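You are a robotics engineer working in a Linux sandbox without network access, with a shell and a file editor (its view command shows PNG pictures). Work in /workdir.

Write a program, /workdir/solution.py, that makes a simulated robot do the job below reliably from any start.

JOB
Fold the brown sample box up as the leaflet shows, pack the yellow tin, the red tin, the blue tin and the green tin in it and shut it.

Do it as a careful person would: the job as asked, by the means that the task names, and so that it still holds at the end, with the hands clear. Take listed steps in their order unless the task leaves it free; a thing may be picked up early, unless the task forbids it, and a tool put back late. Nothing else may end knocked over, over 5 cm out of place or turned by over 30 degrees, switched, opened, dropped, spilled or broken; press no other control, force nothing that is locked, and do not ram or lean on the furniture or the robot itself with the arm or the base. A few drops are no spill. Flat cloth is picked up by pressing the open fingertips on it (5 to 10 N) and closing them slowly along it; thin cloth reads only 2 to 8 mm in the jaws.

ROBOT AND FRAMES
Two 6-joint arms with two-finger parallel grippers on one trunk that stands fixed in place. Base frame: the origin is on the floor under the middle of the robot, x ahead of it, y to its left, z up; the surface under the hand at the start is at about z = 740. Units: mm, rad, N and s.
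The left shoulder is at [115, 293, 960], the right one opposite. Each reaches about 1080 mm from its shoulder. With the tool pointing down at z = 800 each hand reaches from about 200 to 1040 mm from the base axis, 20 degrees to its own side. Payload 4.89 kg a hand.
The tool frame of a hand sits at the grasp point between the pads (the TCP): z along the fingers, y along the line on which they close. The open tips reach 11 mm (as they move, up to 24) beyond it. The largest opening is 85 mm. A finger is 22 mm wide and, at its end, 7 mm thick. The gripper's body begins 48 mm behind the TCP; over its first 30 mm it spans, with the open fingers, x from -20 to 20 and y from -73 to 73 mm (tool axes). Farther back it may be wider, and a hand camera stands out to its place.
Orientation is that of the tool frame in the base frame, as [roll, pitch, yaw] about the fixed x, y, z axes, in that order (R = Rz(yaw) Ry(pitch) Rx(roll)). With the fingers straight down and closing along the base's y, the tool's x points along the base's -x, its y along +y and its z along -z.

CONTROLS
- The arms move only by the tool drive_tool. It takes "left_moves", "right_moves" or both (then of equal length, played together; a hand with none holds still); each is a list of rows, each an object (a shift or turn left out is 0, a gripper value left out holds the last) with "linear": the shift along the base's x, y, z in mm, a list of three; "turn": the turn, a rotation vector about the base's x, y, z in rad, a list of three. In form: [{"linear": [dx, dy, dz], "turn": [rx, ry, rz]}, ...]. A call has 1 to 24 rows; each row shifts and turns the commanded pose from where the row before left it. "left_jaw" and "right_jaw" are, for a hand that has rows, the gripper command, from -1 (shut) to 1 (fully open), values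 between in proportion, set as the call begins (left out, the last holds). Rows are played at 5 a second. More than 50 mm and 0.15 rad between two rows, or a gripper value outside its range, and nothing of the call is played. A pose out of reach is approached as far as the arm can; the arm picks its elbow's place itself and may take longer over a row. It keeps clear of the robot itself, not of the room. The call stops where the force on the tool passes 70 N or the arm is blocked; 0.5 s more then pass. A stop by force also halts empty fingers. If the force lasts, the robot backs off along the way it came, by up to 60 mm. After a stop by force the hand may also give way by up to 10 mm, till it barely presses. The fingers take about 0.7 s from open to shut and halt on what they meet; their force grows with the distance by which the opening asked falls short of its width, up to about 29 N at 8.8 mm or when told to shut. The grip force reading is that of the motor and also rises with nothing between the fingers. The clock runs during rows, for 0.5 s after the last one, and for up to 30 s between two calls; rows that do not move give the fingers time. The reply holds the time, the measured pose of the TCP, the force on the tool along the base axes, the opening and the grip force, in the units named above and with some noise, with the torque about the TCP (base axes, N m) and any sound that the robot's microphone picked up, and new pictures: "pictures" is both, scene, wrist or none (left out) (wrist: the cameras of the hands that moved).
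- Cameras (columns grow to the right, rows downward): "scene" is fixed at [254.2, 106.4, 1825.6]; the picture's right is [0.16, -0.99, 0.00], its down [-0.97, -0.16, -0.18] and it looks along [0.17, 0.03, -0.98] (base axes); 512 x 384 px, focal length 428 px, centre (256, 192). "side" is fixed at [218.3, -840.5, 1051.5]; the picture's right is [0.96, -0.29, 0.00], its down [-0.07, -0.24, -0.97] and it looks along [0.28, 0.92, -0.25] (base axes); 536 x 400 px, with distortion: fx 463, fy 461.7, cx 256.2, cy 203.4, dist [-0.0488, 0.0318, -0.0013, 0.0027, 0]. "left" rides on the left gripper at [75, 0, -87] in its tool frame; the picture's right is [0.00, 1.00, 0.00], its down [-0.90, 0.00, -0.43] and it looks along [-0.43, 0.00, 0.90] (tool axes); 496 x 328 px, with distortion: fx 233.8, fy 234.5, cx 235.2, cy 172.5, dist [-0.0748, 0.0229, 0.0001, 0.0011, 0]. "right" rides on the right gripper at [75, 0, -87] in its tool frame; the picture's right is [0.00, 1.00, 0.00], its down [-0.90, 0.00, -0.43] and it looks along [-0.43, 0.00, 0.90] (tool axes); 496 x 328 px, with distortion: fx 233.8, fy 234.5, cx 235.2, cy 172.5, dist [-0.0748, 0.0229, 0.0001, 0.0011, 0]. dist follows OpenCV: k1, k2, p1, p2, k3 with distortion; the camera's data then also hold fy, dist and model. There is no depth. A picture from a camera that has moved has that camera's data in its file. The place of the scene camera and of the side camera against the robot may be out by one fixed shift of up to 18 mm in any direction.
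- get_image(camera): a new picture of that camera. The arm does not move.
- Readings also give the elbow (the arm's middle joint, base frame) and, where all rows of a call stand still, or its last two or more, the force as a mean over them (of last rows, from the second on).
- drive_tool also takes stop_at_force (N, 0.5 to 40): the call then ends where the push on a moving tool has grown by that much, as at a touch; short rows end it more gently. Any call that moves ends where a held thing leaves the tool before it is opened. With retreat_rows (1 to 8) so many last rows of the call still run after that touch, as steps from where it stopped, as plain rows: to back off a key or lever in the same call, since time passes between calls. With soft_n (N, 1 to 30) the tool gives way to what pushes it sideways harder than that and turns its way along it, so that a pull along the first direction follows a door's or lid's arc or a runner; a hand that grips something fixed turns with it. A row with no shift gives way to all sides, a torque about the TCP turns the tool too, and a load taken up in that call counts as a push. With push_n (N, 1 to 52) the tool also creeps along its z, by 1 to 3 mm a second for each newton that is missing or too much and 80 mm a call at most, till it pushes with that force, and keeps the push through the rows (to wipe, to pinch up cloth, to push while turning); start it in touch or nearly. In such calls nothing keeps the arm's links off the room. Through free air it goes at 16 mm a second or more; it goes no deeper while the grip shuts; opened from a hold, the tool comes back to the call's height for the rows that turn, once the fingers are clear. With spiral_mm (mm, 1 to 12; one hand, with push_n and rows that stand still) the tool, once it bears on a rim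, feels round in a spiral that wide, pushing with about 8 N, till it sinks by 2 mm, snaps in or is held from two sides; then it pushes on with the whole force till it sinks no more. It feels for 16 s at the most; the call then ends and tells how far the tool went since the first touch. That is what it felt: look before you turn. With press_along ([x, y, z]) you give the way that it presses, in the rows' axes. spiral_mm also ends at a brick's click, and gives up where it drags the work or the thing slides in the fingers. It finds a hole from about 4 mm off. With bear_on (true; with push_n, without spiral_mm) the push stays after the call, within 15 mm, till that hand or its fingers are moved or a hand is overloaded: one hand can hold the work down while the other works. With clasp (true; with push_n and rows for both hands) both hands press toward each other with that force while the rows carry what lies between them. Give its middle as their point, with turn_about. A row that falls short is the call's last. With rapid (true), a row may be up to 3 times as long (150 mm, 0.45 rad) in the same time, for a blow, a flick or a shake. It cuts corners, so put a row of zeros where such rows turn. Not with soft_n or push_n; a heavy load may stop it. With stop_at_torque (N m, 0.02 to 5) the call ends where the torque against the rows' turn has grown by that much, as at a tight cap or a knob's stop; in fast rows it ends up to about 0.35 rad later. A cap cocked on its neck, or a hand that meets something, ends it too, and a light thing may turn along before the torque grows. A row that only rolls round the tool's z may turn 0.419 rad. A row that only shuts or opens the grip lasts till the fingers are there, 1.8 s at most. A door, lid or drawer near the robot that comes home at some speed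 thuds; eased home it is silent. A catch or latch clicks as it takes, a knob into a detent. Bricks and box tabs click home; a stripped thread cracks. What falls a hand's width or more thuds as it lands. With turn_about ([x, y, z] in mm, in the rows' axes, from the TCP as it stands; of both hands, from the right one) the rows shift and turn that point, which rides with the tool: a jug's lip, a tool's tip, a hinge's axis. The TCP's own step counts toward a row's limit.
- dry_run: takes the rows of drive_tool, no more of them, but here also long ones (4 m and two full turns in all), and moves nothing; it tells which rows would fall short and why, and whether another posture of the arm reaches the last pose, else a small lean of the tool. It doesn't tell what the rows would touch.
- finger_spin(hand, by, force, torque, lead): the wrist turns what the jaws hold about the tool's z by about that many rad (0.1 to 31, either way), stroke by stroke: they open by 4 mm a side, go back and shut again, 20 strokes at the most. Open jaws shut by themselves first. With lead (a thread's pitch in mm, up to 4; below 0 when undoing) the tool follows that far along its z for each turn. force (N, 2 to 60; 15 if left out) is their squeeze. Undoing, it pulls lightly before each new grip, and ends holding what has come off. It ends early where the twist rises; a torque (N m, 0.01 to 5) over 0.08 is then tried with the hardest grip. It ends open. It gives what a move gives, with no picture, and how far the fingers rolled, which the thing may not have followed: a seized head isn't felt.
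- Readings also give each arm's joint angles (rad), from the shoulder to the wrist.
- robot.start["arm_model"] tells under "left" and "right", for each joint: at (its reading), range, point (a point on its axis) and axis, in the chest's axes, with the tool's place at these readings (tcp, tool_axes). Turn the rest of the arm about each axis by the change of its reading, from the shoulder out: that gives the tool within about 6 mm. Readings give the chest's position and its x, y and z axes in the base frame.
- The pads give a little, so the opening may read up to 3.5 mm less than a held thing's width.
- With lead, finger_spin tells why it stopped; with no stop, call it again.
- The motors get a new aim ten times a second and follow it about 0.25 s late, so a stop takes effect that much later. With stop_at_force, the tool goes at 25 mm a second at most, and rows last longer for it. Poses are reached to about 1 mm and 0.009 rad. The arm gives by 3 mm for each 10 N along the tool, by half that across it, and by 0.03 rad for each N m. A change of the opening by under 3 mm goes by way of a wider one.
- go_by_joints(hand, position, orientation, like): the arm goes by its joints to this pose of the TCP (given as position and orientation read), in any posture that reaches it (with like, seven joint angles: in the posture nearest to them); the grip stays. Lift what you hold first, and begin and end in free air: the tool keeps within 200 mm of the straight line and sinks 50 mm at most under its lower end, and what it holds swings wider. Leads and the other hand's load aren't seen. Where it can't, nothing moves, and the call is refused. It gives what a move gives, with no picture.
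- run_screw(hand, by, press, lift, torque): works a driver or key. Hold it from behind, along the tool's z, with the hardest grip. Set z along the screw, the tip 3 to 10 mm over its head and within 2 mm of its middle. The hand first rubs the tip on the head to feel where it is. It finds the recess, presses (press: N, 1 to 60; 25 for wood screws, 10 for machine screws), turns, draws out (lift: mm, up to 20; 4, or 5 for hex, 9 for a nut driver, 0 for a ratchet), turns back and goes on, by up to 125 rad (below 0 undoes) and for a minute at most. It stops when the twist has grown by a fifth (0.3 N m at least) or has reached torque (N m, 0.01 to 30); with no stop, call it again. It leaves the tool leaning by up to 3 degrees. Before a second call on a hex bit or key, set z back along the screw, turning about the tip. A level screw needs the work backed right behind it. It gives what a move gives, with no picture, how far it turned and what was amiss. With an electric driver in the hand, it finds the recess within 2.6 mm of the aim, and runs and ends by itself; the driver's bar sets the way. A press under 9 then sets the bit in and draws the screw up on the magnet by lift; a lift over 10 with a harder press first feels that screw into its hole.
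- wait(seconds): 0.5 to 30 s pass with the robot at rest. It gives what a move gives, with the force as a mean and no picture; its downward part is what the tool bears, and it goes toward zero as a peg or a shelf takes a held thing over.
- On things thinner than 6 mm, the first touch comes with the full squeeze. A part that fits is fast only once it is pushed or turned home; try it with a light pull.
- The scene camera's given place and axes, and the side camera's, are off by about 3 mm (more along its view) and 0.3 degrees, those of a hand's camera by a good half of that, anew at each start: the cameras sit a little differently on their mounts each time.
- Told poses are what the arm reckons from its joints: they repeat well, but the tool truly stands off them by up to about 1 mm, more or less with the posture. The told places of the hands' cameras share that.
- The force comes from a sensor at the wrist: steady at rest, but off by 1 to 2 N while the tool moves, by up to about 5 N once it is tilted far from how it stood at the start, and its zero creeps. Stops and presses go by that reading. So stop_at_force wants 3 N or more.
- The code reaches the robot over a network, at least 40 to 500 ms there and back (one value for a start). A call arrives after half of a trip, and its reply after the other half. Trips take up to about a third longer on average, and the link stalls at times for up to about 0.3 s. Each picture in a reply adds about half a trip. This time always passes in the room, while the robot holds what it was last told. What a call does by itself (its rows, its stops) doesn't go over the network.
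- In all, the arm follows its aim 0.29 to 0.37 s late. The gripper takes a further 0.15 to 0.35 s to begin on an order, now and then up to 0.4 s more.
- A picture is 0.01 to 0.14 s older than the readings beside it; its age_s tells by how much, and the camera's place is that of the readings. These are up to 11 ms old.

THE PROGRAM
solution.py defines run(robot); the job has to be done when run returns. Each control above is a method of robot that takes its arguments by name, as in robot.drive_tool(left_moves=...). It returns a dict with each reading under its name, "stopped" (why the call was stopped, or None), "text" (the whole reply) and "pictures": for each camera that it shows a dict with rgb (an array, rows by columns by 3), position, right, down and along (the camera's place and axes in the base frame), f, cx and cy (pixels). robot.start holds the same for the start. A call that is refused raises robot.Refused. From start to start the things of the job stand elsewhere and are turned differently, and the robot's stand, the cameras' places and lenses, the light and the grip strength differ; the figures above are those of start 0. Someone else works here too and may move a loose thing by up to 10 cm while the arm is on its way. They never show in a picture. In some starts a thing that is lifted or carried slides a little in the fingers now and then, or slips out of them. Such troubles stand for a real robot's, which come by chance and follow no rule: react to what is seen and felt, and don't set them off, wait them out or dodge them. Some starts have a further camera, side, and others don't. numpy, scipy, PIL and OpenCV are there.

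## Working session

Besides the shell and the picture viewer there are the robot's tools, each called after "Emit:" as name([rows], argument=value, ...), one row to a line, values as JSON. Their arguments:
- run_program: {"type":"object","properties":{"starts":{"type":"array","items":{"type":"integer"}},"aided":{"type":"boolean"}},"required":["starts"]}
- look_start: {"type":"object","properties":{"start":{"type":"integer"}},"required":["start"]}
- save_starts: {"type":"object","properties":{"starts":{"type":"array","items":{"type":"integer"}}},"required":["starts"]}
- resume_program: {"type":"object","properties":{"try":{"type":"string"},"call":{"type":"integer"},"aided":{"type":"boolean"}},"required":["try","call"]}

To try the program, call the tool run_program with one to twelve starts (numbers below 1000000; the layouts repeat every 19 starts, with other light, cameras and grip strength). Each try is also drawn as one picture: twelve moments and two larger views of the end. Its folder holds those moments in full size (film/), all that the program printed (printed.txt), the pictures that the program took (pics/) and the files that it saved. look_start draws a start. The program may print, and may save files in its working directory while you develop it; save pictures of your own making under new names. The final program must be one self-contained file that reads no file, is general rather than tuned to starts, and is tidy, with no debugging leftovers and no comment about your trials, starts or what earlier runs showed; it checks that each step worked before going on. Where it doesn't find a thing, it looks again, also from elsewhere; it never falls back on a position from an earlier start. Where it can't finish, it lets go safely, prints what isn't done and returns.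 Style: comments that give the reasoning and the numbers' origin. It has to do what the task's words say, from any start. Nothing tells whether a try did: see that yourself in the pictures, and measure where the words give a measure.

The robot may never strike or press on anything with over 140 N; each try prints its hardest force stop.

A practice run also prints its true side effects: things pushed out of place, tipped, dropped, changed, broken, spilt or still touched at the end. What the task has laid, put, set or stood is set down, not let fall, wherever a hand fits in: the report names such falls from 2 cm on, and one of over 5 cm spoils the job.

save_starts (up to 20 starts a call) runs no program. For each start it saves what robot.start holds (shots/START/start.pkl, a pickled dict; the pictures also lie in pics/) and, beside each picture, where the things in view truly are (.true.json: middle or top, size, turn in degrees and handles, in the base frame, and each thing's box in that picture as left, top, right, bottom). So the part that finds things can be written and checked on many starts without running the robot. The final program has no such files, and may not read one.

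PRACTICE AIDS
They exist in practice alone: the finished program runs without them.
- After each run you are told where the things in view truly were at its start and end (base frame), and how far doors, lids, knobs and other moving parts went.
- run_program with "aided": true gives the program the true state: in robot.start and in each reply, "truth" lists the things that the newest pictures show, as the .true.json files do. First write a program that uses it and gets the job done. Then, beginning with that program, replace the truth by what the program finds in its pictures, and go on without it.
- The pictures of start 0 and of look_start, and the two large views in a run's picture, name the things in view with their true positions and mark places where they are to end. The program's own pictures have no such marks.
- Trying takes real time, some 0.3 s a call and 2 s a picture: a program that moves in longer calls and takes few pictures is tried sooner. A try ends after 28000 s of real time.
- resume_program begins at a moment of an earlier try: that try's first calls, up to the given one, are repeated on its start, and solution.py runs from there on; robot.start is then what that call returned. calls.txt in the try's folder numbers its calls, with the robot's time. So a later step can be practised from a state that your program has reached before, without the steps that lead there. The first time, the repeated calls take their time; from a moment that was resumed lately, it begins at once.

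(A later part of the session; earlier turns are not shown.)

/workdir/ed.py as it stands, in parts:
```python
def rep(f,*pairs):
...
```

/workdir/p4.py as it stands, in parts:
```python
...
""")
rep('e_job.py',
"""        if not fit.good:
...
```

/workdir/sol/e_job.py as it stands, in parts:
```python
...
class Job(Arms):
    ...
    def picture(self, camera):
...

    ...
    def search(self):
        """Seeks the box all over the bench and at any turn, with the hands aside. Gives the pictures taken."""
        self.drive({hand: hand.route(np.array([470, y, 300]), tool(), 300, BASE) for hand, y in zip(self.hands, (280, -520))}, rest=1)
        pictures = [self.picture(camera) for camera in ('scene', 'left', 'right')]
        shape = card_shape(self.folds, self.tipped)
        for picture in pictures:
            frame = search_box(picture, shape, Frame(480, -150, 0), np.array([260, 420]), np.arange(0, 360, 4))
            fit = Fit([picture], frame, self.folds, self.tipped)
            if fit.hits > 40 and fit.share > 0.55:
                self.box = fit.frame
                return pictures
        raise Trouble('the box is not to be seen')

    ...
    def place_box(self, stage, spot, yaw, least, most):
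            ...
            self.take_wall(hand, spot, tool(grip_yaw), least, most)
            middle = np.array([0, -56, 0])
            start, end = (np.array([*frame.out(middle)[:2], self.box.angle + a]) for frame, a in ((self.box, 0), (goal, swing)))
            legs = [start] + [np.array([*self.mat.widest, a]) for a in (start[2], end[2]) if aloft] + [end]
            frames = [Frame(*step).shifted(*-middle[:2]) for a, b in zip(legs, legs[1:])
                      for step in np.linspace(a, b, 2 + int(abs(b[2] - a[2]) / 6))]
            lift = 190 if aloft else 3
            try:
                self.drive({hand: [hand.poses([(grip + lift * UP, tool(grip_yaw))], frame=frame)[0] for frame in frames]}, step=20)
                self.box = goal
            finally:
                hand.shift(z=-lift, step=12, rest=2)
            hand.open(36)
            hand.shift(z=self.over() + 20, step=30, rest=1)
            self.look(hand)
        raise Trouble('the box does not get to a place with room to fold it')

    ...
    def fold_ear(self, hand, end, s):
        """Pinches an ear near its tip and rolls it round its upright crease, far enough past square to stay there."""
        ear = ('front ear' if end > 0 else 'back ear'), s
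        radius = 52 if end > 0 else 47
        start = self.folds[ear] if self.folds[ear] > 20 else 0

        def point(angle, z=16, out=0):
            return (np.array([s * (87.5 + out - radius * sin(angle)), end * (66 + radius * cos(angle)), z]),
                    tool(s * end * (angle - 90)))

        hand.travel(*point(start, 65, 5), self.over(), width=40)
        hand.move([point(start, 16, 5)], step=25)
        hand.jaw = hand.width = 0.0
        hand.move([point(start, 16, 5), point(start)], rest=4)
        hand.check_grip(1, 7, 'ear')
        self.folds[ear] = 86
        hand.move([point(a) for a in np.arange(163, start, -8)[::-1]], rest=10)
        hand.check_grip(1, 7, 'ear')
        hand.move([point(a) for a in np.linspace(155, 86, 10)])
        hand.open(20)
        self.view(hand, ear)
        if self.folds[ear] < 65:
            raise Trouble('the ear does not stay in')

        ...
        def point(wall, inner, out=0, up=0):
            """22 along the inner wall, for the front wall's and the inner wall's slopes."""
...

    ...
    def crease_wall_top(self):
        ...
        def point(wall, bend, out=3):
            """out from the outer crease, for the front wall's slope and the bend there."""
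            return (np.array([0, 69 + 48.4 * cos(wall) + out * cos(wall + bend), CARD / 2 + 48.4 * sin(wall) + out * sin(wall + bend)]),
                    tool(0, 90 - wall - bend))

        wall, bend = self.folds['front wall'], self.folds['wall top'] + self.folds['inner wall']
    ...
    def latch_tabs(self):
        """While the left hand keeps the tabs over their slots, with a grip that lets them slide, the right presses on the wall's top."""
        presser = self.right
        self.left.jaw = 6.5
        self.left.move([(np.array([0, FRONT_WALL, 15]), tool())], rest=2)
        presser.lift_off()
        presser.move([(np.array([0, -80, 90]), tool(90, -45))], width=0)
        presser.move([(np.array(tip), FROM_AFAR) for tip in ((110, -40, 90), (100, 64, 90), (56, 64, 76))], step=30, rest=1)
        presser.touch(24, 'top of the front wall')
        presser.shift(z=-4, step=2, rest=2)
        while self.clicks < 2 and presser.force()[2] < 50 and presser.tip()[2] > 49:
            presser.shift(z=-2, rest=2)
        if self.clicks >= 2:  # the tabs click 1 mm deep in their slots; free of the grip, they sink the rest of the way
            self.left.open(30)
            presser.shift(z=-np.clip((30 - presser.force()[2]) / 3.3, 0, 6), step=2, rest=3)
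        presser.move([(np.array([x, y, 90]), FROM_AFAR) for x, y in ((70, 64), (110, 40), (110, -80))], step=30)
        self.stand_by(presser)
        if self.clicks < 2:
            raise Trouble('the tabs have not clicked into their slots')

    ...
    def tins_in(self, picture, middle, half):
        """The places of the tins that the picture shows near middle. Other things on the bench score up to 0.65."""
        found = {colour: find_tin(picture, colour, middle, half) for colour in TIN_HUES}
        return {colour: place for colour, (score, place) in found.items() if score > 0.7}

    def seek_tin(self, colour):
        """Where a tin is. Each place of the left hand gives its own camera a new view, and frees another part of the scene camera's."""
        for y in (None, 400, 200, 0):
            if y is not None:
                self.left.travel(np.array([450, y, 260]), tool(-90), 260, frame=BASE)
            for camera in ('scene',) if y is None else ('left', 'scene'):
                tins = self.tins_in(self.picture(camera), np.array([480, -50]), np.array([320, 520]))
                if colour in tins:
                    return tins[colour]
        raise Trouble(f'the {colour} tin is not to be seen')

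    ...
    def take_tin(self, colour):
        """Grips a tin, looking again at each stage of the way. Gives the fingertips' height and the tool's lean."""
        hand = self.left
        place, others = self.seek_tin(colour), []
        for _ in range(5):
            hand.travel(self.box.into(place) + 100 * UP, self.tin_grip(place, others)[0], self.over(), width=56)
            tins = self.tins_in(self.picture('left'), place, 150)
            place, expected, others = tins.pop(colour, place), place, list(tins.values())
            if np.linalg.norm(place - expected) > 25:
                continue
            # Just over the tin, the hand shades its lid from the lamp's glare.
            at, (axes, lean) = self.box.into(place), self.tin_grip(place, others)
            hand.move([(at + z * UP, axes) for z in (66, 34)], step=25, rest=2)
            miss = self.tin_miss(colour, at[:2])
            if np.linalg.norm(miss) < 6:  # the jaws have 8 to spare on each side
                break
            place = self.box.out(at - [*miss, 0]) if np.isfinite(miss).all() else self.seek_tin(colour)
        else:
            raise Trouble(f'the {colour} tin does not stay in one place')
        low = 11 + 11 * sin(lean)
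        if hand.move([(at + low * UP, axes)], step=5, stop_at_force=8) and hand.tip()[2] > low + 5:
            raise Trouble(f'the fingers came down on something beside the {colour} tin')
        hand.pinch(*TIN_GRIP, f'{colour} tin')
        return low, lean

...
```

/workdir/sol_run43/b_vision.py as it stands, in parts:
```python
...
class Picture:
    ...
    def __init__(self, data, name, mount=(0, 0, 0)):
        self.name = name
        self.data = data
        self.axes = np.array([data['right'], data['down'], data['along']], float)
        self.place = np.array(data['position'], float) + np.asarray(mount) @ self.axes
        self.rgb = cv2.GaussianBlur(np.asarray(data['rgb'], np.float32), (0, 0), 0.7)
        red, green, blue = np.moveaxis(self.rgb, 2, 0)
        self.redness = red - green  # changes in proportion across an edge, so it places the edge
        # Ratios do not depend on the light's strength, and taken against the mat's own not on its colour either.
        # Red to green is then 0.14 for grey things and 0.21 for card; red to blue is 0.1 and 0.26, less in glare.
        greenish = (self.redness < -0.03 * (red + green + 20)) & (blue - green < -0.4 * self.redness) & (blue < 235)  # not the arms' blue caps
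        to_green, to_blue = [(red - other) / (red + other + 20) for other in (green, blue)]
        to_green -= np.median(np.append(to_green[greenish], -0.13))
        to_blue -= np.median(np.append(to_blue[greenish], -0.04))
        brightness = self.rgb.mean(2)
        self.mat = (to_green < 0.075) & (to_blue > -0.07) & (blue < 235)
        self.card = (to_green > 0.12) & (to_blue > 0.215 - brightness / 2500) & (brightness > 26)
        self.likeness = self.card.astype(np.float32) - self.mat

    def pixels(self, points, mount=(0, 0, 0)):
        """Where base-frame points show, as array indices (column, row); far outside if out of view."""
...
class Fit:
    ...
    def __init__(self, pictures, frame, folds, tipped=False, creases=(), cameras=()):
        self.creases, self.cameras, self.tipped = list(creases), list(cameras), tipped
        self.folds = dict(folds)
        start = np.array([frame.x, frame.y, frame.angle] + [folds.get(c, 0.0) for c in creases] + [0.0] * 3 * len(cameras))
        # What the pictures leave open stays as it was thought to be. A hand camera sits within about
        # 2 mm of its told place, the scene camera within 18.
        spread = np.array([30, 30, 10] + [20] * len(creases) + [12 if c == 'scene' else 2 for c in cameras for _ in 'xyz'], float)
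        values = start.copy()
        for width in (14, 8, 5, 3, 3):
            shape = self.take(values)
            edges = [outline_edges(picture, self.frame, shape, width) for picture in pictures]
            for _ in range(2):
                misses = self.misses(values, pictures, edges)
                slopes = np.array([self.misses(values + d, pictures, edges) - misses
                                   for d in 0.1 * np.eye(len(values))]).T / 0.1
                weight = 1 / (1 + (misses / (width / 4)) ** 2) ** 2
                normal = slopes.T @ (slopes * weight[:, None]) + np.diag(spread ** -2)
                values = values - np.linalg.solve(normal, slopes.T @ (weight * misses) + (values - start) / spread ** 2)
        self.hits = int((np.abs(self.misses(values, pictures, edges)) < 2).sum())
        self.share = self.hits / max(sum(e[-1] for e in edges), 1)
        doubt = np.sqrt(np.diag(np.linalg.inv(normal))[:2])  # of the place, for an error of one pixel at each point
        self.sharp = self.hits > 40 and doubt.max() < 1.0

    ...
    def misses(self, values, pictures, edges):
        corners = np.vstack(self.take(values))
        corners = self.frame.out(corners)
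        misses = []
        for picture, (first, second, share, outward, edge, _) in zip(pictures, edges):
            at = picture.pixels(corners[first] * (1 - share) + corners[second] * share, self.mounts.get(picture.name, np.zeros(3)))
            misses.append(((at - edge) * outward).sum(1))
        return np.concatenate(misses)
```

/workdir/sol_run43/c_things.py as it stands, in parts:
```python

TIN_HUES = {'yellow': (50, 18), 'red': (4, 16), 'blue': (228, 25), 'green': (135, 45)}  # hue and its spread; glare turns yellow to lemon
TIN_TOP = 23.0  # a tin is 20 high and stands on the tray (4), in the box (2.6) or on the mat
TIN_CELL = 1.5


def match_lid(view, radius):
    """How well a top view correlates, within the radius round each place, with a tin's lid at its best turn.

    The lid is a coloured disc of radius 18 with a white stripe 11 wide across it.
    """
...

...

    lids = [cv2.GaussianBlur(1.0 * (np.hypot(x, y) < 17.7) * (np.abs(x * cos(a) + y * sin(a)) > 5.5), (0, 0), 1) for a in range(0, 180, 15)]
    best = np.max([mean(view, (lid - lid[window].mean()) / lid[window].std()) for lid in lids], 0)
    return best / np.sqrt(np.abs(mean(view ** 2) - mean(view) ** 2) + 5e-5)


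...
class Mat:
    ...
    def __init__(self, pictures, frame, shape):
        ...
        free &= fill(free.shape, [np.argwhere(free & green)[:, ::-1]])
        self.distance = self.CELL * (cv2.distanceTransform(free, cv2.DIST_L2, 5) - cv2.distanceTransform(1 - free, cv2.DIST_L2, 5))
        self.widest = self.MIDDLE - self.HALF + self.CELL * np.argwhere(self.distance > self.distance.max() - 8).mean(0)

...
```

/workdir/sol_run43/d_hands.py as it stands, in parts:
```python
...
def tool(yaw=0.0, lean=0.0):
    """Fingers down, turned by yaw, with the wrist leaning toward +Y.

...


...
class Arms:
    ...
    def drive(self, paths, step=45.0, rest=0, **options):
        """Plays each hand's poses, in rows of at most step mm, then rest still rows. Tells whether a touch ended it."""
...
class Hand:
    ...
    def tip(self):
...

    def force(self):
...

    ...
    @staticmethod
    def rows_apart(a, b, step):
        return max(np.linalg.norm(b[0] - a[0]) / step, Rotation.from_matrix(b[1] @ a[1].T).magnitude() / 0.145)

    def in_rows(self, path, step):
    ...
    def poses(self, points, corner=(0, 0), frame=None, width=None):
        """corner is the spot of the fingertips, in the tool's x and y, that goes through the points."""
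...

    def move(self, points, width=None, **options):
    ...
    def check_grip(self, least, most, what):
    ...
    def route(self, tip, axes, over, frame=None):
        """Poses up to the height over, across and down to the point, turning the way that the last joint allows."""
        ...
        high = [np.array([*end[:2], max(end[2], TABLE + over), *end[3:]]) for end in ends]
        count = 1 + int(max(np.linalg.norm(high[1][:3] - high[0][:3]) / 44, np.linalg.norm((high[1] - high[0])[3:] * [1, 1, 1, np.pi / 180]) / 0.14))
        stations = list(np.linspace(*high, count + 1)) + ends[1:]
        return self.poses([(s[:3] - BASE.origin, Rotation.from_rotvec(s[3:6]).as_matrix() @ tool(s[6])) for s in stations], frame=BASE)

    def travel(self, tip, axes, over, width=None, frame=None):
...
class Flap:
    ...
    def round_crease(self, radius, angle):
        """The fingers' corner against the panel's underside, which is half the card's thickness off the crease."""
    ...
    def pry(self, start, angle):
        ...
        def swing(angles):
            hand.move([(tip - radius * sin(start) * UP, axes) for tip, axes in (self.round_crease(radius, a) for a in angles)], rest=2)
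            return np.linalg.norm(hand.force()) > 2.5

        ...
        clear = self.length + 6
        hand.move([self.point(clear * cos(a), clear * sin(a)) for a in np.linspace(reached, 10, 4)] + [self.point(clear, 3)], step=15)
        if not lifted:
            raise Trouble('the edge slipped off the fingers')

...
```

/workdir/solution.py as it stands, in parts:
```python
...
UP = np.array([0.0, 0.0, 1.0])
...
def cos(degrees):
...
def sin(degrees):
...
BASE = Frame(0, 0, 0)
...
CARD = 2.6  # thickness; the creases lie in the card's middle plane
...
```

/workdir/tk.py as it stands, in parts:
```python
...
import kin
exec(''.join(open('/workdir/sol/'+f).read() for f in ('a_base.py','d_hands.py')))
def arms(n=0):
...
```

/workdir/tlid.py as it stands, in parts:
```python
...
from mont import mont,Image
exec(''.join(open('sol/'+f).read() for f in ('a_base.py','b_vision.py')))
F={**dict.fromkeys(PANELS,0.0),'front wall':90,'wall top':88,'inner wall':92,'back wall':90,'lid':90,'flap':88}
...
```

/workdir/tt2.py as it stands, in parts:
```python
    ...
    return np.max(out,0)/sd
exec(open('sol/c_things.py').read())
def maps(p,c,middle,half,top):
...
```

```bash
cd /workdir; python - <<'E'
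from ed import *
rep('b_vision.py',
"        greenish = (self.redness < -0.03 * (red + green + 20)) & (blue - green < -0.4 * self.redness) & (blue < 235)  # not the arms' blue caps\n",
"        # The tests on blue keep the arms' light blue caps out of the mat.\n        greenish = (self.redness < -0.03 * (red + green + 20)) & (blue - green < -0.4 * self.redness) & (blue < 235)\n",
"            at = picture.pixels(corners[first] * (1 - share) + corners[second] * share, self.mounts.get(picture.name, np.zeros(3)))\n",
"            mount = self.mounts.get(picture.name, np.zeros(3))\n            at = picture.pixels(corners[first] * (1 - share) + corners[second] * share, mount)\n",
"        for width in (14, 8, 5, 3, 3):\n","        for width in (14, 8, 5, 3, 3):  # pixels; the band in which edges are sought narrows as the fit settles\n")
rep('c_things.py',
"TIN_HUES = {'yellow': (50, 18), 'red': (4, 16), 'blue': (228, 25), 'green': (135, 45)}  # hue and its spread; glare turns yellow to lemon\n",
"# Each lid's hue and its spread, in the order of packing. The yellow runs from ochre in shade to lemon in glare.\nTIN_HUES = {'yellow': (50, 18), 'red': (4, 16), 'blue': (228, 25), 'green': (135, 45)}\n",
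"TIN_CELL = 1.5\n","TIN_CELL = 1.5  # of the top views in which tins are sought\n",
"""    lids = [cv2.GaussianBlur(1.0 * (np.hypot(x, y) < 17.7) * (np.abs(x * cos(a) + y * sin(a)) > 5.5), (0, 0), 1) for a in range(0, 180, 15)]
""","""    disc = 1.0 * (np.hypot(x, y) < 17.7)
    lids = [cv2.GaussianBlur(disc * (np.abs(x * cos(a) + y * sin(a)) > 5.5), (0, 0), 1) for a in range(0, 180, 15)]
""",
"        self.distance = self.CELL * (cv2.distanceTransform(free, cv2.DIST_L2, 5) - cv2.distanceTransform(1 - free, cv2.DIST_L2, 5))\n",
"        inward, outward = (cv2.distanceTransform(part, cv2.DIST_L2, 5) for part in (free, 1 - free))\n        self.distance = self.CELL * (inward - outward)\n")
rep('d_hands.py',
"""        count = 1 + int(max(np.linalg.norm(high[1][:3] - high[0][:3]) / 44, np.linalg.norm((high[1] - high[0])[3:] * [1, 1, 1, np.pi / 180]) / 0.14))
""","""        way = high[1] - high[0]
        count = 1 + int(max(np.linalg.norm(way[:3]) / 44, np.linalg.norm(way[3:] * [1, 1, 1, np.pi / 180]) / 0.14))
""",
"""        return self.poses([(s[:3] - BASE.origin, Rotation.from_rotvec(s[3:6]).as_matrix() @ tool(s[6])) for s in stations], frame=BASE)
""","""        points = [(s[:3] - BASE.origin, Rotation.from_rotvec(s[3:6]).as_matrix() @ tool(s[6])) for s in stations]
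        return self.poses(points, frame=BASE)
""",
"""            hand.move([(tip - radius * sin(start) * UP, axes) for tip, axes in (self.round_crease(radius, a) for a in angles)], rest=2)
""","""            \"\"\"Tells whether the edge still bears on the fingers.\"\"\"
            arc = [self.round_crease(radius, a) for a in angles]
            hand.move([(tip - radius * sin(start) * UP, axes) for tip, axes in arc], rest=2)
""",
"""        hand.move([self.point(clear * cos(a), clear * sin(a)) for a in np.linspace(reached, 10, 4)] + [self.point(clear, 3)], step=15)
""","""        way_back = [self.point(clear * cos(a), clear * sin(a)) for a in np.linspace(reached, 10, 4)]
        hand.move(way_back + [self.point(clear, 3)], step=15)
""",
"""    def rows_apart(a, b, step):
""","""    def rows_apart(a, b, step):
        \"\"\"How many rows lie between two poses; a row may shift by 50 mm and turn by 0.15 rad.\"\"\"
""")
rep('e_job.py',
"""        self.drive({hand: hand.route(np.array([470, y, 300]), tool(), 300, BASE) for hand, y in zip(self.hands, (280, -520))}, rest=1)
""","""        aside = zip(self.hands, (280, -520))
        self.drive({hand: hand.route(np.array([470, y, 300]), tool(), 300, BASE) for hand, y in aside}, rest=1)
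""",
"""            try:
                self.drive({hand: [hand.poses([(grip + lift * UP, tool(grip_yaw))], frame=frame)[0] for frame in frames]}, step=20)
""","""            path = [hand.poses([(grip + lift * UP, tool(grip_yaw))], frame=frame)[0] for frame in frames]
            try:
                self.drive({hand: path}, step=20)
""",
"""            return (np.array([0, 69 + 48.4 * cos(wall) + out * cos(wall + bend), CARD / 2 + 48.4 * sin(wall) + out * sin(wall + bend)]),
                    tool(0, 90 - wall - bend))
""","""            return (np.array([0, 69 + 48.4 * cos(wall) + out * cos(wall + bend),
                              CARD / 2 + 48.4 * sin(wall) + out * sin(wall + bend)]), tool(0, 90 - wall - bend))
""",
'''"""While the left hand keeps the tabs over their slots, with a grip that lets them slide, the right presses on the wall's top."""''',
'''"""The left hand keeps the tabs over their slots, with a grip that lets them slide; the right presses them home."""''',
'''"""Where a tin is. Each place of the left hand gives its own camera a new view, and frees another part of the scene camera's."""''',
'''"""Where a tin is. Each place of the left hand gives its camera a new view and frees more of the scene camera's."""''',
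"Other things on the bench score up to 0.65.","Chance patterns in wood or cloth stay under 0.7.",
"        hand.check_grip(1, 7, 'ear')\n        self.folds[ear] = 86\n","        hand.check_grip(1, 7, 'ear')\n        self.folds[ear] = 86  # where it springs back to from 163\n",
"        radius = 52 if end > 0 else 47\n","        radius = 52 if end > 0 else 47  # 8 short of the ear's tip\n",
"        low = 11 + 11 * sin(lean)\n","        low = 11 + 11 * sin(lean)  # the tips' lower corner stays 4 over the tray when the jaws have shut\n",
"        while self.clicks < 2 and presser.force()[2] < 50 and presser.tip()[2] > 49:\n","        while self.clicks < 2 and presser.force()[2] < 50 and presser.tip()[2] > 49:  # the finished wall is 50 high\n",
)
E
./mk final; awk 'length>130' solution.py | wc -l; NEAR=20 python mock.py 2 9 | cut -c1-330; sed -n '/def take_tin/,/def set_tin_down/p' solution.py
```

```text
1325 solution.py
0
2 (352 -148 146) first -1 -> (400 -150 5) m25 -> (390 -50 5) m25 t748 calls 281 pics 48 {} {'far back ear in': (3, 'w3', 'cam', 'fold_ear'), 'far wing in': (6, 'cam', 'w2', 'fold'), 'flap in': (19, 'cam', 'w3', 'fold')}
9 (501 -57 7) first -1 -> (470 -80 -10) m25 -> (455 -35 5) m25 t734 calls 280 pics 48 {} {'far back ear in': (3, 'w3', 'cam', 'fold_ear'), 'far wing in': (6, 'cam', 'w2', 'fold'), 'flap in': (19, 'cam', 'w3', 'fold')}
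    def take_tin(self, colour):
        """Grips a tin, looking again at each stage of the way. Gives the fingertips' height and the tool's lean."""
        hand = self.left
        place, others = self.seek_tin(colour), []
        for _ in range(5):
            hand.travel(self.box.into(place) + 100 * UP, self.tin_grip(place, others)[0], self.over(), width=56)
            tins = self.tins_in(self.picture('left'), place, 150)
            place, expected, others = tins.pop(colour, place), place, list(tins.values())
            if np.linalg.norm(place - expected) > 25:
                continue
            # Just over the tin, the hand shades its lid from the lamp's glare.
            at, (axes, lean) = self.box.into(place), self.tin_grip(place, others)
            hand.move([(at + z * UP, axes) for z in (66, 34)], step=25, rest=2)
            miss = self.tin_miss(colour, at[:2])
            if np.linalg.norm(miss) < 6:  # the jaws have 8 to spare on each side
                break
            place = self.box.out(at - [*miss, 0]) if np.isfinite(miss).all() else self.seek_tin(colour)
        else:
            raise Trouble(f'the {colour} tin does not stay in one place')
        low = 11 + 11 * sin(lean)  # the tips' lower corner stays 4 over the tray when the jaws have shut
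        if hand.move([(at + low * UP, axes)], step=5, stop_at_force=8) and hand.tip()[2] > low + 5:
            raise Trouble(f'the fingers came down on something beside the {colour} tin')
        hand.pinch(*TIN_GRIP, f'{colour} tin')
        return low, lean

    def set_tin_down(self, colour, slot, low):
```

Emit:
run_program(starts=[212,213,214,215,216,217,218,219,220,221,222,223])

```text
start 212: the program ran to its end; ended at 975 s after 386 calls; force stops 0; side effects: none; picture: runs/045_start212/film.png
truly, at the start (base frame, mm): brown sample box middle [570.0, -190.0, 741.0], turned -171.0 degrees; yellow tin middle [455.0, 72.0, 754.0], turned -71.0 degrees; brown sample box inside top [570.0, -191.0, 743.0], turned -171.0 degrees; red tin middle [498.0, 128.0, 754.0], turned -57.0 degrees; blue tin middle [562.0, 159.0, 754.0], turned -43.0 degrees; green tin middle [605.0, 215.0, 754.0], turned -29.0 degrees; sample tray middle [530.0, 143.0, 744.0], turned -51.0 degrees; sample box leaflet middle [834.0, -175.0, 873.0], turned -89.0 degrees; brown sample box left back ear middle [694.0, -263.0, 741.0], turned to 0.0 degrees (shut 90.0, open 0.0); brown sample box left lid wing middle [699.0, -355.0, 741.0], turned to 0.0 degrees (shut 90.0, open 0.0); brown sample box back wall middle [585.0, -282.0, 741.0], turned to -0.0 degrees (shut 90.0, open 0.0); brown sample box left side middle [679.0, -172.0, 741.0], turned to 0.0 degrees (shut 90.0, open 0.0); brown sample box lid middle [600.0, -369.0, 741.0], turned to 0.0 degrees (shut 90.0, open 0.0); checked towel middle [826.0, 193.0, 760.0], its own corners [[869.0, 74.0, 741.0], [918.0, 129.0, 741.0], [719.0, 291.0, 743.0], [837.0, 185.0, 785.0]], 22% lying open; brown sample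 box lid flap middle [614.0, -451.0, 741.0], turned to 0.0 degrees (shut 90.0, open 0.0); brown sample box right back ear middle [476.0, -299.0, 741.0], turned to 0.0 degrees (shut 90.0, open 0.0)
truly, at the end (base frame, mm): brown sample box middle [530.0, -117.0, 741.0], turned -174.0 degrees; yellow tin middle [566.0, -140.0, 753.0], turned -111.0 degrees; brown sample box inside top [531.0, -119.0, 743.0], turned -174.0 degrees; red tin middle [501.0, -150.0, 753.0], turned -107.0 degrees; blue tin middle [562.0, -90.0, 753.0], turned -99.0 degrees; green tin middle [496.0, -96.0, 753.0], turned -92.0 degrees; sample tray middle [530.0, 143.0, 744.0], turned -51.0 degrees; brown sample box right back ear middle [478.0, -189.0, 766.0], turned to 89.4 degrees (shut 90.0, open 0.0); brown sample box wall top middle [524.0, -52.0, 789.0], turned to 93.4 degrees (shut 90.0, open 0.0); brown sample box back wall middle [537.0, -187.0, 766.0], turned to 87.3 degrees (shut 90.0, open 0.0); brown sample box front wall middle [523.0, -48.0, 766.0], turned to 89.4 degrees (shut 90.0, open 0.0); brown sample box right front ear middle [467.0, -58.0, 766.0], turned to 89.6 degrees (shut 90.0, open 0.0); brown sample box inner wall middle [524.0, -56.0, 765.0], turned to 85.8 degrees (shut 90.0, open 0.0); brown sample box lid flap middle [525.0, -60.0, 772.0], turned to 87.8 degrees (shut 90.0, open 0.0); brown sample box left front ear middle [581.0, -46.0, 765.0], turned to 89.6 degrees (shut 90.0, open 0.0); brown sample box left back ear middle [596.0, -177.0, 765.0], turned to 89.4 degrees (shut 90.0, open 0.0)
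truly, parts that move: brown sample box left back ear turns from 90 (shut) to 0 (open) degrees: 0 at the start, -12.3 to 158.4 on the way, 89.4 at the end; brown sample box left lid wing turns from 90 (shut) to 0 (open) degrees: 0 at the start, 0 to 172 on the way, 98 at the end; brown sample box back wall turns from 90 (shut) to 0 (open) degrees: -0 at the start, -0.6 to 90.6 on the way, 87.3 at the end; brown sample box left side turns from 90 (shut) to 0 (open) degrees: 0 at the start, 0 to 140.5 on the way, 90.3 at the end; brown sample box lid turns from 90 (shut) to 0 (open) degrees: 0 at the start, -1 to 91.6 on the way, 91.6 at the end; brown sample box lid flap turns from 90 (shut) to 0 (open) degrees: 0 at the start, 0 to 111.2 on the way, 87.8 at the end; brown sample box right back ear turns from 90 (shut) to 0 (open) degrees: 0 at the start, -16.6 to 158.8 on the way, 89.4 at the end; brown sample box right lid wing turns from 90 (shut) to 0 (open) degrees: 0 at the start, 0 to 172 on the way, 97.8 at the end
The box is folded, packed and shut.

start 213: the program ran to its end; ended at 903 s after 393 calls; force stops 0; side effects: none; picture: runs/045_start213/film.png
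truly, at the start (base frame, mm): brown sample box middle [498.0, -213.0, 741.0], turned -147.0 degrees; yellow tin middle [568.0, 248.0, 754.0], turned 102.0 degrees; brown sample box inside top [499.0, -214.0, 743.0], turned -147.0 degrees; red tin middle [518.0, 198.0, 754.0], turned 116.0 degrees; blue tin middle [452.0, 174.0, 754.0], turned 130.0 degrees; green tin middle [402.0, 124.0, 754.0], turned 144.0 degrees; brown sample box back wall middle [549.0, -291.0, 741.0], turned to -0.0 degrees (shut 90.0, open 0.0); brown sample box left back ear middle [641.0, -229.0, 741.0], turned to 0.0 degrees (shut 90.0, open 0.0); brown sample box lid middle [597.0, -364.0, 741.0], turned to 0.0 degrees (shut 90.0, open 0.0); brown sample box left side middle [590.0, -152.0, 741.0], turned to 0.0 degrees (shut 90.0, open 0.0); brown sample box right back ear middle [456.0, -351.0, 741.0], turned to 0.0 degrees (shut 90.0, open 0.0); brown sample box right side middle [405.0, -273.0, 741.0], turned to 0.0 degrees (shut 90.0, open 0.0); brown sample box left lid wing middle [682.0, -312.0, 741.0], turned to 0.0 degrees (shut 90.0, open 0.0); brown sample box front wall middle [446.0, -135.0, 741.0], turned to -0.0 degrees (shut 90.0, open 0.0); brown sample box right lid wing middle [515.0, -421.0, 741.0], turned to 0.0 degrees (shut 90.0, open 0.0); sample tray middle [485.0, 186.0, 744.0], turned 122.0 degrees
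truly, at the end (base frame, mm): brown sample box middle [486.0, -143.0, 741.0], turned -174.0 degrees; yellow tin middle [519.0, -170.0, 753.0], turned 33.0 degrees; brown sample box inside top [486.0, -145.0, 743.0], turned -174.0 degrees; red tin middle [455.0, -175.0, 753.0], turned 51.0 degrees; blue tin middle [513.0, -117.0, 753.0], turned 79.0 degrees; green tin middle [450.0, -124.0, 753.0], turned 102.0 degrees; sample tray middle [485.0, 186.0, 744.0], turned 122.0 degrees; brown sample box wall top middle [478.0, -78.0, 790.0], turned to 86.5 degrees (shut 90.0, open 0.0); brown sample box right back ear middle [433.0, -215.0, 766.0], turned to 89.4 degrees (shut 90.0, open 0.0); brown sample box back wall middle [493.0, -213.0, 766.0], turned to 87.3 degrees (shut 90.0, open 0.0); brown sample box front wall middle [478.0, -74.0, 766.0], turned to 89.4 degrees (shut 90.0, open 0.0); brown sample box left front ear middle [535.0, -71.0, 765.0], turned to 89.6 degrees (shut 90.0, open 0.0); brown sample box inner wall middle [479.0, -81.0, 766.0], turned to 92.6 degrees (shut 90.0, open 0.0); brown sample box lid flap middle [479.0, -86.0, 773.0], turned to 88.1 degrees (shut 90.0, open 0.0); brown sample box right front ear middle [421.0, -84.0, 766.0], turned to 89.6 degrees (shut 90.0, open 0.0); brown sample box left back ear middle [552.0, -202.0, 765.0], turned to 89.4 degrees (shut 90.0, open 0.0)
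truly, parts that move: brown sample box back wall turns from 90 (shut) to 0 (open) degrees: -0 at the start, -0.9 to 90.6 on the way, 87.3 at the end; brown sample box left back ear turns from 90 (shut) to 0 (open) degrees: 0 at the start, -12.8 to 158.9 on the way, 89.4 at the end; brown sample box lid turns from 90 (shut) to 0 (open) degrees: 0 at the start, -1.1 to 91.3 on the way, 91.3 at the end; brown sample box left side turns from 90 (shut) to 0 (open) degrees: 0 at the start, 0 to 140.7 on the way, 90.3 at the end; brown sample box right back ear turns from 90 (shut) to 0 (open) degrees: 0 at the start, -11.7 to 159 on the way, 89.4 at the end; brown sample box right side turns from 90 (shut) to 0 (open) degrees: 0 at the start, 0 to 140.2 on the way, 89 at the end; brown sample box left lid wing turns from 90 (shut) to 0 (open) degrees: 0 at the start, 0 to 172 on the way, 97.4 at the end; brown sample box front wall turns from 90 (shut) to 0 (open) degrees: -0 at the start, -0.1 to 90.5 on the way, 89.4 at the end
The box is folded, packed and shut.

start 214: the program ran to its end; ended at 818 s after 387 calls; force stops 0; side effects: none; picture: runs/045_start214/film.png
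truly, at the start (base frame, mm): brown sample box middle [555.0, -56.0, 741.0], turned -165.0 degrees; yellow tin middle [383.0, 279.0, 754.0], turned -125.0 degrees; brown sample box inside top [556.0, -58.0, 743.0], turned -165.0 degrees; red tin middle [453.0, 277.0, 754.0], turned -111.0 degrees; blue tin middle [516.0, 243.0, 754.0], turned -97.0 degrees; green tin middle [587.0, 241.0, 754.0], turned -83.0 degrees; brown sample box back wall middle [580.0, -146.0, 741.0], turned to -0.0 degrees (shut 90.0, open 0.0); sample box leaflet middle [824.0, -142.0, 873.0], turned -88.0 degrees; brown sample box left back ear middle [687.0, -116.0, 741.0], turned to 0.0 degrees (shut 90.0, open 0.0); brown sample box lid middle [604.0, -231.0, 741.0], turned to 0.0 degrees (shut 90.0, open 0.0); brown sample box left side middle [662.0, -27.0, 741.0], turned to 0.0 degrees (shut 90.0, open 0.0); brown sample box left lid wing middle [701.0, -207.0, 741.0], turned to 0.0 degrees (shut 90.0, open 0.0); brown sample box right back ear middle [474.0, -175.0, 741.0], turned to 0.0 degrees (shut 90.0, open 0.0); brown sample box right side middle [449.0, -86.0, 741.0], turned to 0.0 degrees (shut 90.0, open 0.0); brown sample box right lid wing middle [508.0, -261.0, 741.0], turned to 0.0 degrees (shut 90.0, open 0.0); sample tray middle [485.0, 260.0, 744.0], turned -105.0 degrees
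truly, at the end (base frame, mm): brown sample box middle [506.0, -72.0, 741.0], turned -174.0 degrees; yellow tin middle [541.0, -97.0, 753.0], turned 174.0 degrees; brown sample box inside top [507.0, -74.0, 743.0], turned -174.0 degrees; red tin middle [476.0, -104.0, 753.0], turned -174.0 degrees; blue tin middle [536.0, -47.0, 753.0], turned -160.0 degrees; green tin middle [470.0, -52.0, 753.0], turned -148.0 degrees; sample tray middle [485.0, 260.0, 744.0], turned -105.0 degrees; brown sample box wall top middle [499.0, -6.0, 790.0], turned to 86.7 degrees (shut 90.0, open 0.0); brown sample box right back ear middle [454.0, -144.0, 766.0], turned to 89.4 degrees (shut 90.0, open 0.0); brown sample box back wall middle [514.0, -142.0, 766.0], turned to 87.3 degrees (shut 90.0, open 0.0); brown sample box front wall middle [499.0, -3.0, 766.0], turned to 89.4 degrees (shut 90.0, open 0.0); brown sample box inner wall middle [500.0, -10.0, 766.0], turned to 92.4 degrees (shut 90.0, open 0.0); brown sample box lid flap middle [500.0, -15.0, 773.0], turned to 88.0 degrees (shut 90.0, open 0.0); brown sample box right front ear middle [442.0, -13.0, 766.0], turned to 89.6 degrees (shut 90.0, open 0.0); brown sample box left front ear middle [556.0, 0.0, 765.0], turned to 89.6 degrees (shut 90.0, open 0.0); brown sample box left back ear middle [573.0, -131.0, 765.0], turned to 89.4 degrees (shut 90.0, open 0.0)
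truly, parts that move: brown sample box back wall turns from 90 (shut) to 0 (open) degrees: -0 at the start, -0.6 to 90.6 on the way, 87.3 at the end; brown sample box left back ear turns from 90 (shut) to 0 (open) degrees: 0 at the start, -13 to 158.3 on the way, 89.4 at the end; brown sample box lid turns from 90 (shut) to 0 (open) degrees: 0 at the start, -1.2 to 91.5 on the way, 91.5 at the end; brown sample box left side turns from 90 (shut) to 0 (open) degrees: 0 at the start, 0 to 140.8 on the way, 90.2 at the end; brown sample box left lid wing turns from 90 (shut) to 0 (open) degrees: 0 at the start, 0 to 172 on the way, 96.7 at the end; brown sample box right back ear turns from 90 (shut) to 0 (open) degrees: 0 at the start, -9.1 to 158.9 on the way, 89.4 at the end; brown sample box right side turns from 90 (shut) to 0 (open) degrees: 0 at the start, 0 to 138.9 on the way, 89.1 at the end; brown sample box right lid wing turns from 90 (shut) to 0 (open) degrees: 0 at the start, 0 to 172 on the way, 96.5 at the end
The box is folded, packed and shut.

start 215: the program ran to its end; ended at 885 s after 388 calls; force stops 0; side effects: none; picture: runs/045_start215/film.png
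truly, at the start (base frame, mm): brown sample box middle [482.0, -109.0, 741.0], turned 161.0 degrees; yellow tin middle [391.0, 212.0, 754.0], turned -123.0 degrees; brown sample box inside top [481.0, -111.0, 743.0], turned 161.0 degrees; red tin middle [461.0, 212.0, 754.0], turned -109.0 degrees; blue tin middle [525.0, 181.0, 754.0], turned -95.0 degrees; green tin middle [596.0, 181.0, 754.0], turned -81.0 degrees; brown sample box left side middle [586.0, -144.0, 741.0], turned to 0.0 degrees (shut 90.0, open 0.0); brown sample box left back ear middle [557.0, -232.0, 741.0], turned to 0.0 degrees (shut 90.0, open 0.0); brown sample box back wall middle [452.0, -197.0, 741.0], turned to -0.0 degrees (shut 90.0, open 0.0); brown sample box left front ear middle [617.0, -54.0, 741.0], turned to -0.0 degrees (shut 90.0, open 0.0); brown sample box front wall middle [511.0, -21.0, 741.0], turned to -0.0 degrees (shut 90.0, open 0.0); brown sample box wall top middle [520.0, 5.0, 741.0], turned to -0.0 degrees (shut 90.0, open 0.0); brown sample box left lid wing middle [518.0, -315.0, 741.0], turned to 0.0 degrees (shut 90.0, open 0.0); brown sample box lid middle [424.0, -281.0, 741.0], turned to 0.0 degrees (shut 90.0, open 0.0); brown sample box inner wall middle [529.0, 31.0, 741.0], turned to 0.0 degrees (shut 90.0, open 0.0); brown sample box right side middle [377.0, -74.0, 741.0], turned to 0.0 degrees (shut 90.0, open 0.0)
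truly, at the end (base frame, mm): brown sample box middle [511.0, -138.0, 741.0], turned -174.0 degrees; yellow tin middle [548.0, -163.0, 753.0], turned -174.0 degrees; brown sample box inside top [512.0, -140.0, 743.0], turned -174.0 degrees; red tin middle [483.0, -169.0, 753.0], turned -164.0 degrees; blue tin middle [543.0, -111.0, 753.0], turned -152.0 degrees; green tin middle [478.0, -119.0, 753.0], turned -140.0 degrees; sample tray middle [493.0, 196.0, 744.0], turned -103.0 degrees; brown sample box wall top middle [504.0, -73.0, 789.0], turned to 94.1 degrees (shut 90.0, open 0.0); brown sample box right back ear middle [459.0, -210.0, 766.0], turned to 89.4 degrees (shut 90.0, open 0.0); brown sample box back wall middle [519.0, -208.0, 766.0], turned to 87.3 degrees (shut 90.0, open 0.0); brown sample box front wall middle [504.0, -69.0, 766.0], turned to 89.4 degrees (shut 90.0, open 0.0); brown sample box inner wall middle [505.0, -77.0, 765.0], turned to 85.1 degrees (shut 90.0, open 0.0); brown sample box right front ear middle [447.0, -79.0, 766.0], turned to 89.6 degrees (shut 90.0, open 0.0); brown sample box lid flap middle [505.0, -81.0, 771.0], turned to 87.5 degrees (shut 90.0, open 0.0); brown sample box left front ear middle [561.0, -67.0, 765.0], turned to 89.6 degrees (shut 90.0, open 0.0); brown sample box left back ear middle [577.0, -198.0, 765.0], turned to 89.4 degrees (shut 90.0, open 0.0)
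truly, parts that move: brown sample box left side turns from 90 (shut) to 0 (open) degrees: 0 at the start, 0 to 139.8 on the way, 90.6 at the end; brown sample box left back ear turns from 90 (shut) to 0 (open) degrees: 0 at the start, -10.9 to 159.4 on the way, 89.4 at the end; brown sample box back wall turns from 90 (shut) to 0 (open) degrees: -0 at the start, -0.8 to 90.7 on the way, 87.3 at the end; brown sample box left front ear turns from 90 (shut) to 0 (open) degrees: -0 at the start, -10.9 to 160.5 on the way, 89.6 at the end; brown sample box front wall turns from 90 (shut) to 0 (open) degrees: -0 at the start, -0.1 to 90.7 on the way, 89.4 at the end; brown sample box wall top turns from 90 (shut) to 0 (open) degrees: -0 at the start, -0 to 98.6 on the way, 94.1 at the end; brown sample box left lid wing turns from 90 (shut) to 0 (open) degrees: 0 at the start, 0 to 172 on the way, 97.7 at the end; brown sample box lid turns from 90 (shut) to 0 (open) degrees: 0 at the start, -0.5 to 92 on the way, 92 at the end
The box is folded, packed and shut.

start 216: the program ran to its end; ended at 896 s after 398 calls; force stops 0; side effects: none; picture: runs/045_start216/film.png
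truly, at the start (base frame, mm): brown sample box middle [417.0, -208.0, 741.0], turned 152.0 degrees; yellow tin middle [373.0, 172.0, 754.0], turned -122.0 degrees; brown sample box inside top [416.0, -209.0, 743.0], turned 152.0 degrees; red tin middle [444.0, 174.0, 754.0], turned -108.0 degrees; blue tin middle [508.0, 144.0, 754.0], turned -94.0 degrees; green tin middle [579.0, 145.0, 754.0], turned -80.0 degrees; brown sample box left side middle [515.0, -259.0, 741.0], turned to -0.0 degrees (shut 90.0, open 0.0); brown sample box left front ear middle [559.0, -175.0, 741.0], turned to -0.0 degrees (shut 90.0, open 0.0); brown sample box left back ear middle [472.0, -341.0, 741.0], turned to 0.0 degrees (shut 90.0, open 0.0); sample tray middle [476.0, 159.0, 744.0], turned -102.0 degrees; sample box leaflet middle [846.0, -217.0, 873.0], turned -108.0 degrees; brown sample box front wall middle [460.0, -125.0, 741.0], turned to -0.0 degrees (shut 90.0, open 0.0); brown sample box wall top middle [473.0, -101.0, 741.0], turned to -0.0 degrees (shut 90.0, open 0.0); brown sample box back wall middle [374.0, -290.0, 741.0], turned to -0.0 degrees (shut 90.0, open 0.0); brown sample box inner wall middle [486.0, -77.0, 741.0], turned to -0.0 degrees (shut 90.0, open 0.0); brown sample box left lid wing middle [420.0, -417.0, 741.0], turned to 0.0 degrees (shut 90.0, open 0.0)
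truly, at the end (base frame, mm): brown sample box middle [477.0, -152.0, 741.0], turned -174.0 degrees; yellow tin middle [512.0, -176.0, 753.0], turned -167.0 degrees; brown sample box inside top [478.0, -154.0, 743.0], turned -174.0 degrees; red tin middle [447.0, -184.0, 753.0], turned -158.0 degrees; blue tin middle [506.0, -126.0, 753.0], turned -146.0 degrees; green tin middle [442.0, -133.0, 753.0], turned -138.0 degrees; sample tray middle [476.0, 159.0, 744.0], turned -102.0 degrees; brown sample box wall top middle [470.0, -87.0, 789.0], turned to 91.2 degrees (shut 90.0, open 0.0); brown sample box back wall middle [485.0, -222.0, 766.0], turned to 87.3 degrees (shut 90.0, open 0.0); brown sample box right back ear middle [425.0, -225.0, 766.0], turned to 89.4 degrees (shut 90.0, open 0.0); brown sample box front wall middle [470.0, -83.0, 766.0], turned to 89.4 degrees (shut 90.0, open 0.0); brown sample box left front ear middle [527.0, -81.0, 765.0], turned to 89.6 degrees (shut 90.0, open 0.0); brown sample box inner wall middle [471.0, -91.0, 766.0], turned to 88.0 degrees (shut 90.0, open 0.0); brown sample box lid flap middle [471.0, -95.0, 773.0], turned to 88.2 degrees (shut 90.0, open 0.0); brown sample box right front ear middle [413.0, -93.0, 766.0], turned to 89.6 degrees (shut 90.0, open 0.0); brown sample box left back ear middle [544.0, -211.0, 765.0], turned to 89.4 degrees (shut 90.0, open 0.0)
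truly, parts that move: brown sample box left side turns from 90 (shut) to 0 (open) degrees: -0 at the start, -0 to 140.9 on the way, 90.3 at the end; brown sample box left front ear turns from 90 (shut) to 0 (open) degrees: -0 at the start, -13.4 to 160.3 on the way, 89.6 at the end; brown sample box left back ear turns from 90 (shut) to 0 (open) degrees: 0 at the start, -13.4 to 159 on the way, 89.4 at the end; brown sample box front wall turns from 90 (shut) to 0 (open) degrees: -0 at the start, -0.1 to 90.8 on the way, 89.4 at the end; brown sample box wall top turns from 90 (shut) to 0 (open) degrees: -0 at the start, -0 to 98.4 on the way, 91.2 at the end; brown sample box back wall turns from 90 (shut) to 0 (open) degrees: -0 at the start, -0.7 to 90.5 on the way, 87.3 at the end; brown sample box inner wall turns from 90 (shut) to 0 (open) degrees: -0 at the start, -0 to 109.5 on the way, 88 at the end; brown sample box left lid wing turns from 90 (shut) to 0 (open) degrees: 0 at the start, 0 to 172 on the way, 97.4 at the end
The box is folded, packed and shut.

start 217: the program ran to its end; ended at 878 s after 391 calls; force stops 0; side effects: none; picture: runs/045_start217/film.png
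truly, at the start (base frame, mm): brown sample box middle [425.0, -185.0, 741.0], turned 176.0 degrees; yellow tin middle [393.0, 136.0, 754.0], turned -98.0 degrees; brown sample box inside top [425.0, -186.0, 743.0], turned 176.0 degrees; red tin middle [458.0, 166.0, 754.0], turned -84.0 degrees; blue tin middle [528.0, 165.0, 754.0], turned -70.0 degrees; green tin middle [593.0, 195.0, 754.0], turned -56.0 degrees; brown sample box left side middle [536.0, -192.0, 741.0], turned to 0.0 degrees (shut 90.0, open 0.0); brown sample box left back ear middle [529.0, -285.0, 741.0], turned to 0.0 degrees (shut 90.0, open 0.0); brown sample box left front ear middle [542.0, -97.0, 741.0], turned to -0.0 degrees (shut 90.0, open 0.0); brown sample box back wall middle [419.0, -278.0, 741.0], turned to -0.0 degrees (shut 90.0, open 0.0); brown sample box front wall middle [432.0, -92.0, 741.0], turned to -0.0 degrees (shut 90.0, open 0.0); sample box leaflet middle [793.0, -244.0, 873.0], turned -88.0 degrees; sample tray middle [493.0, 165.0, 744.0], turned -78.0 degrees; brown sample box wall top middle [433.0, -64.0, 741.0], turned to -0.0 degrees (shut 90.0, open 0.0); brown sample box left lid wing middle [513.0, -375.0, 741.0], turned to 0.0 degrees (shut 90.0, open 0.0); brown sample box inner wall middle [435.0, -37.0, 741.0], turned to 0.0 degrees (shut 90.0, open 0.0)
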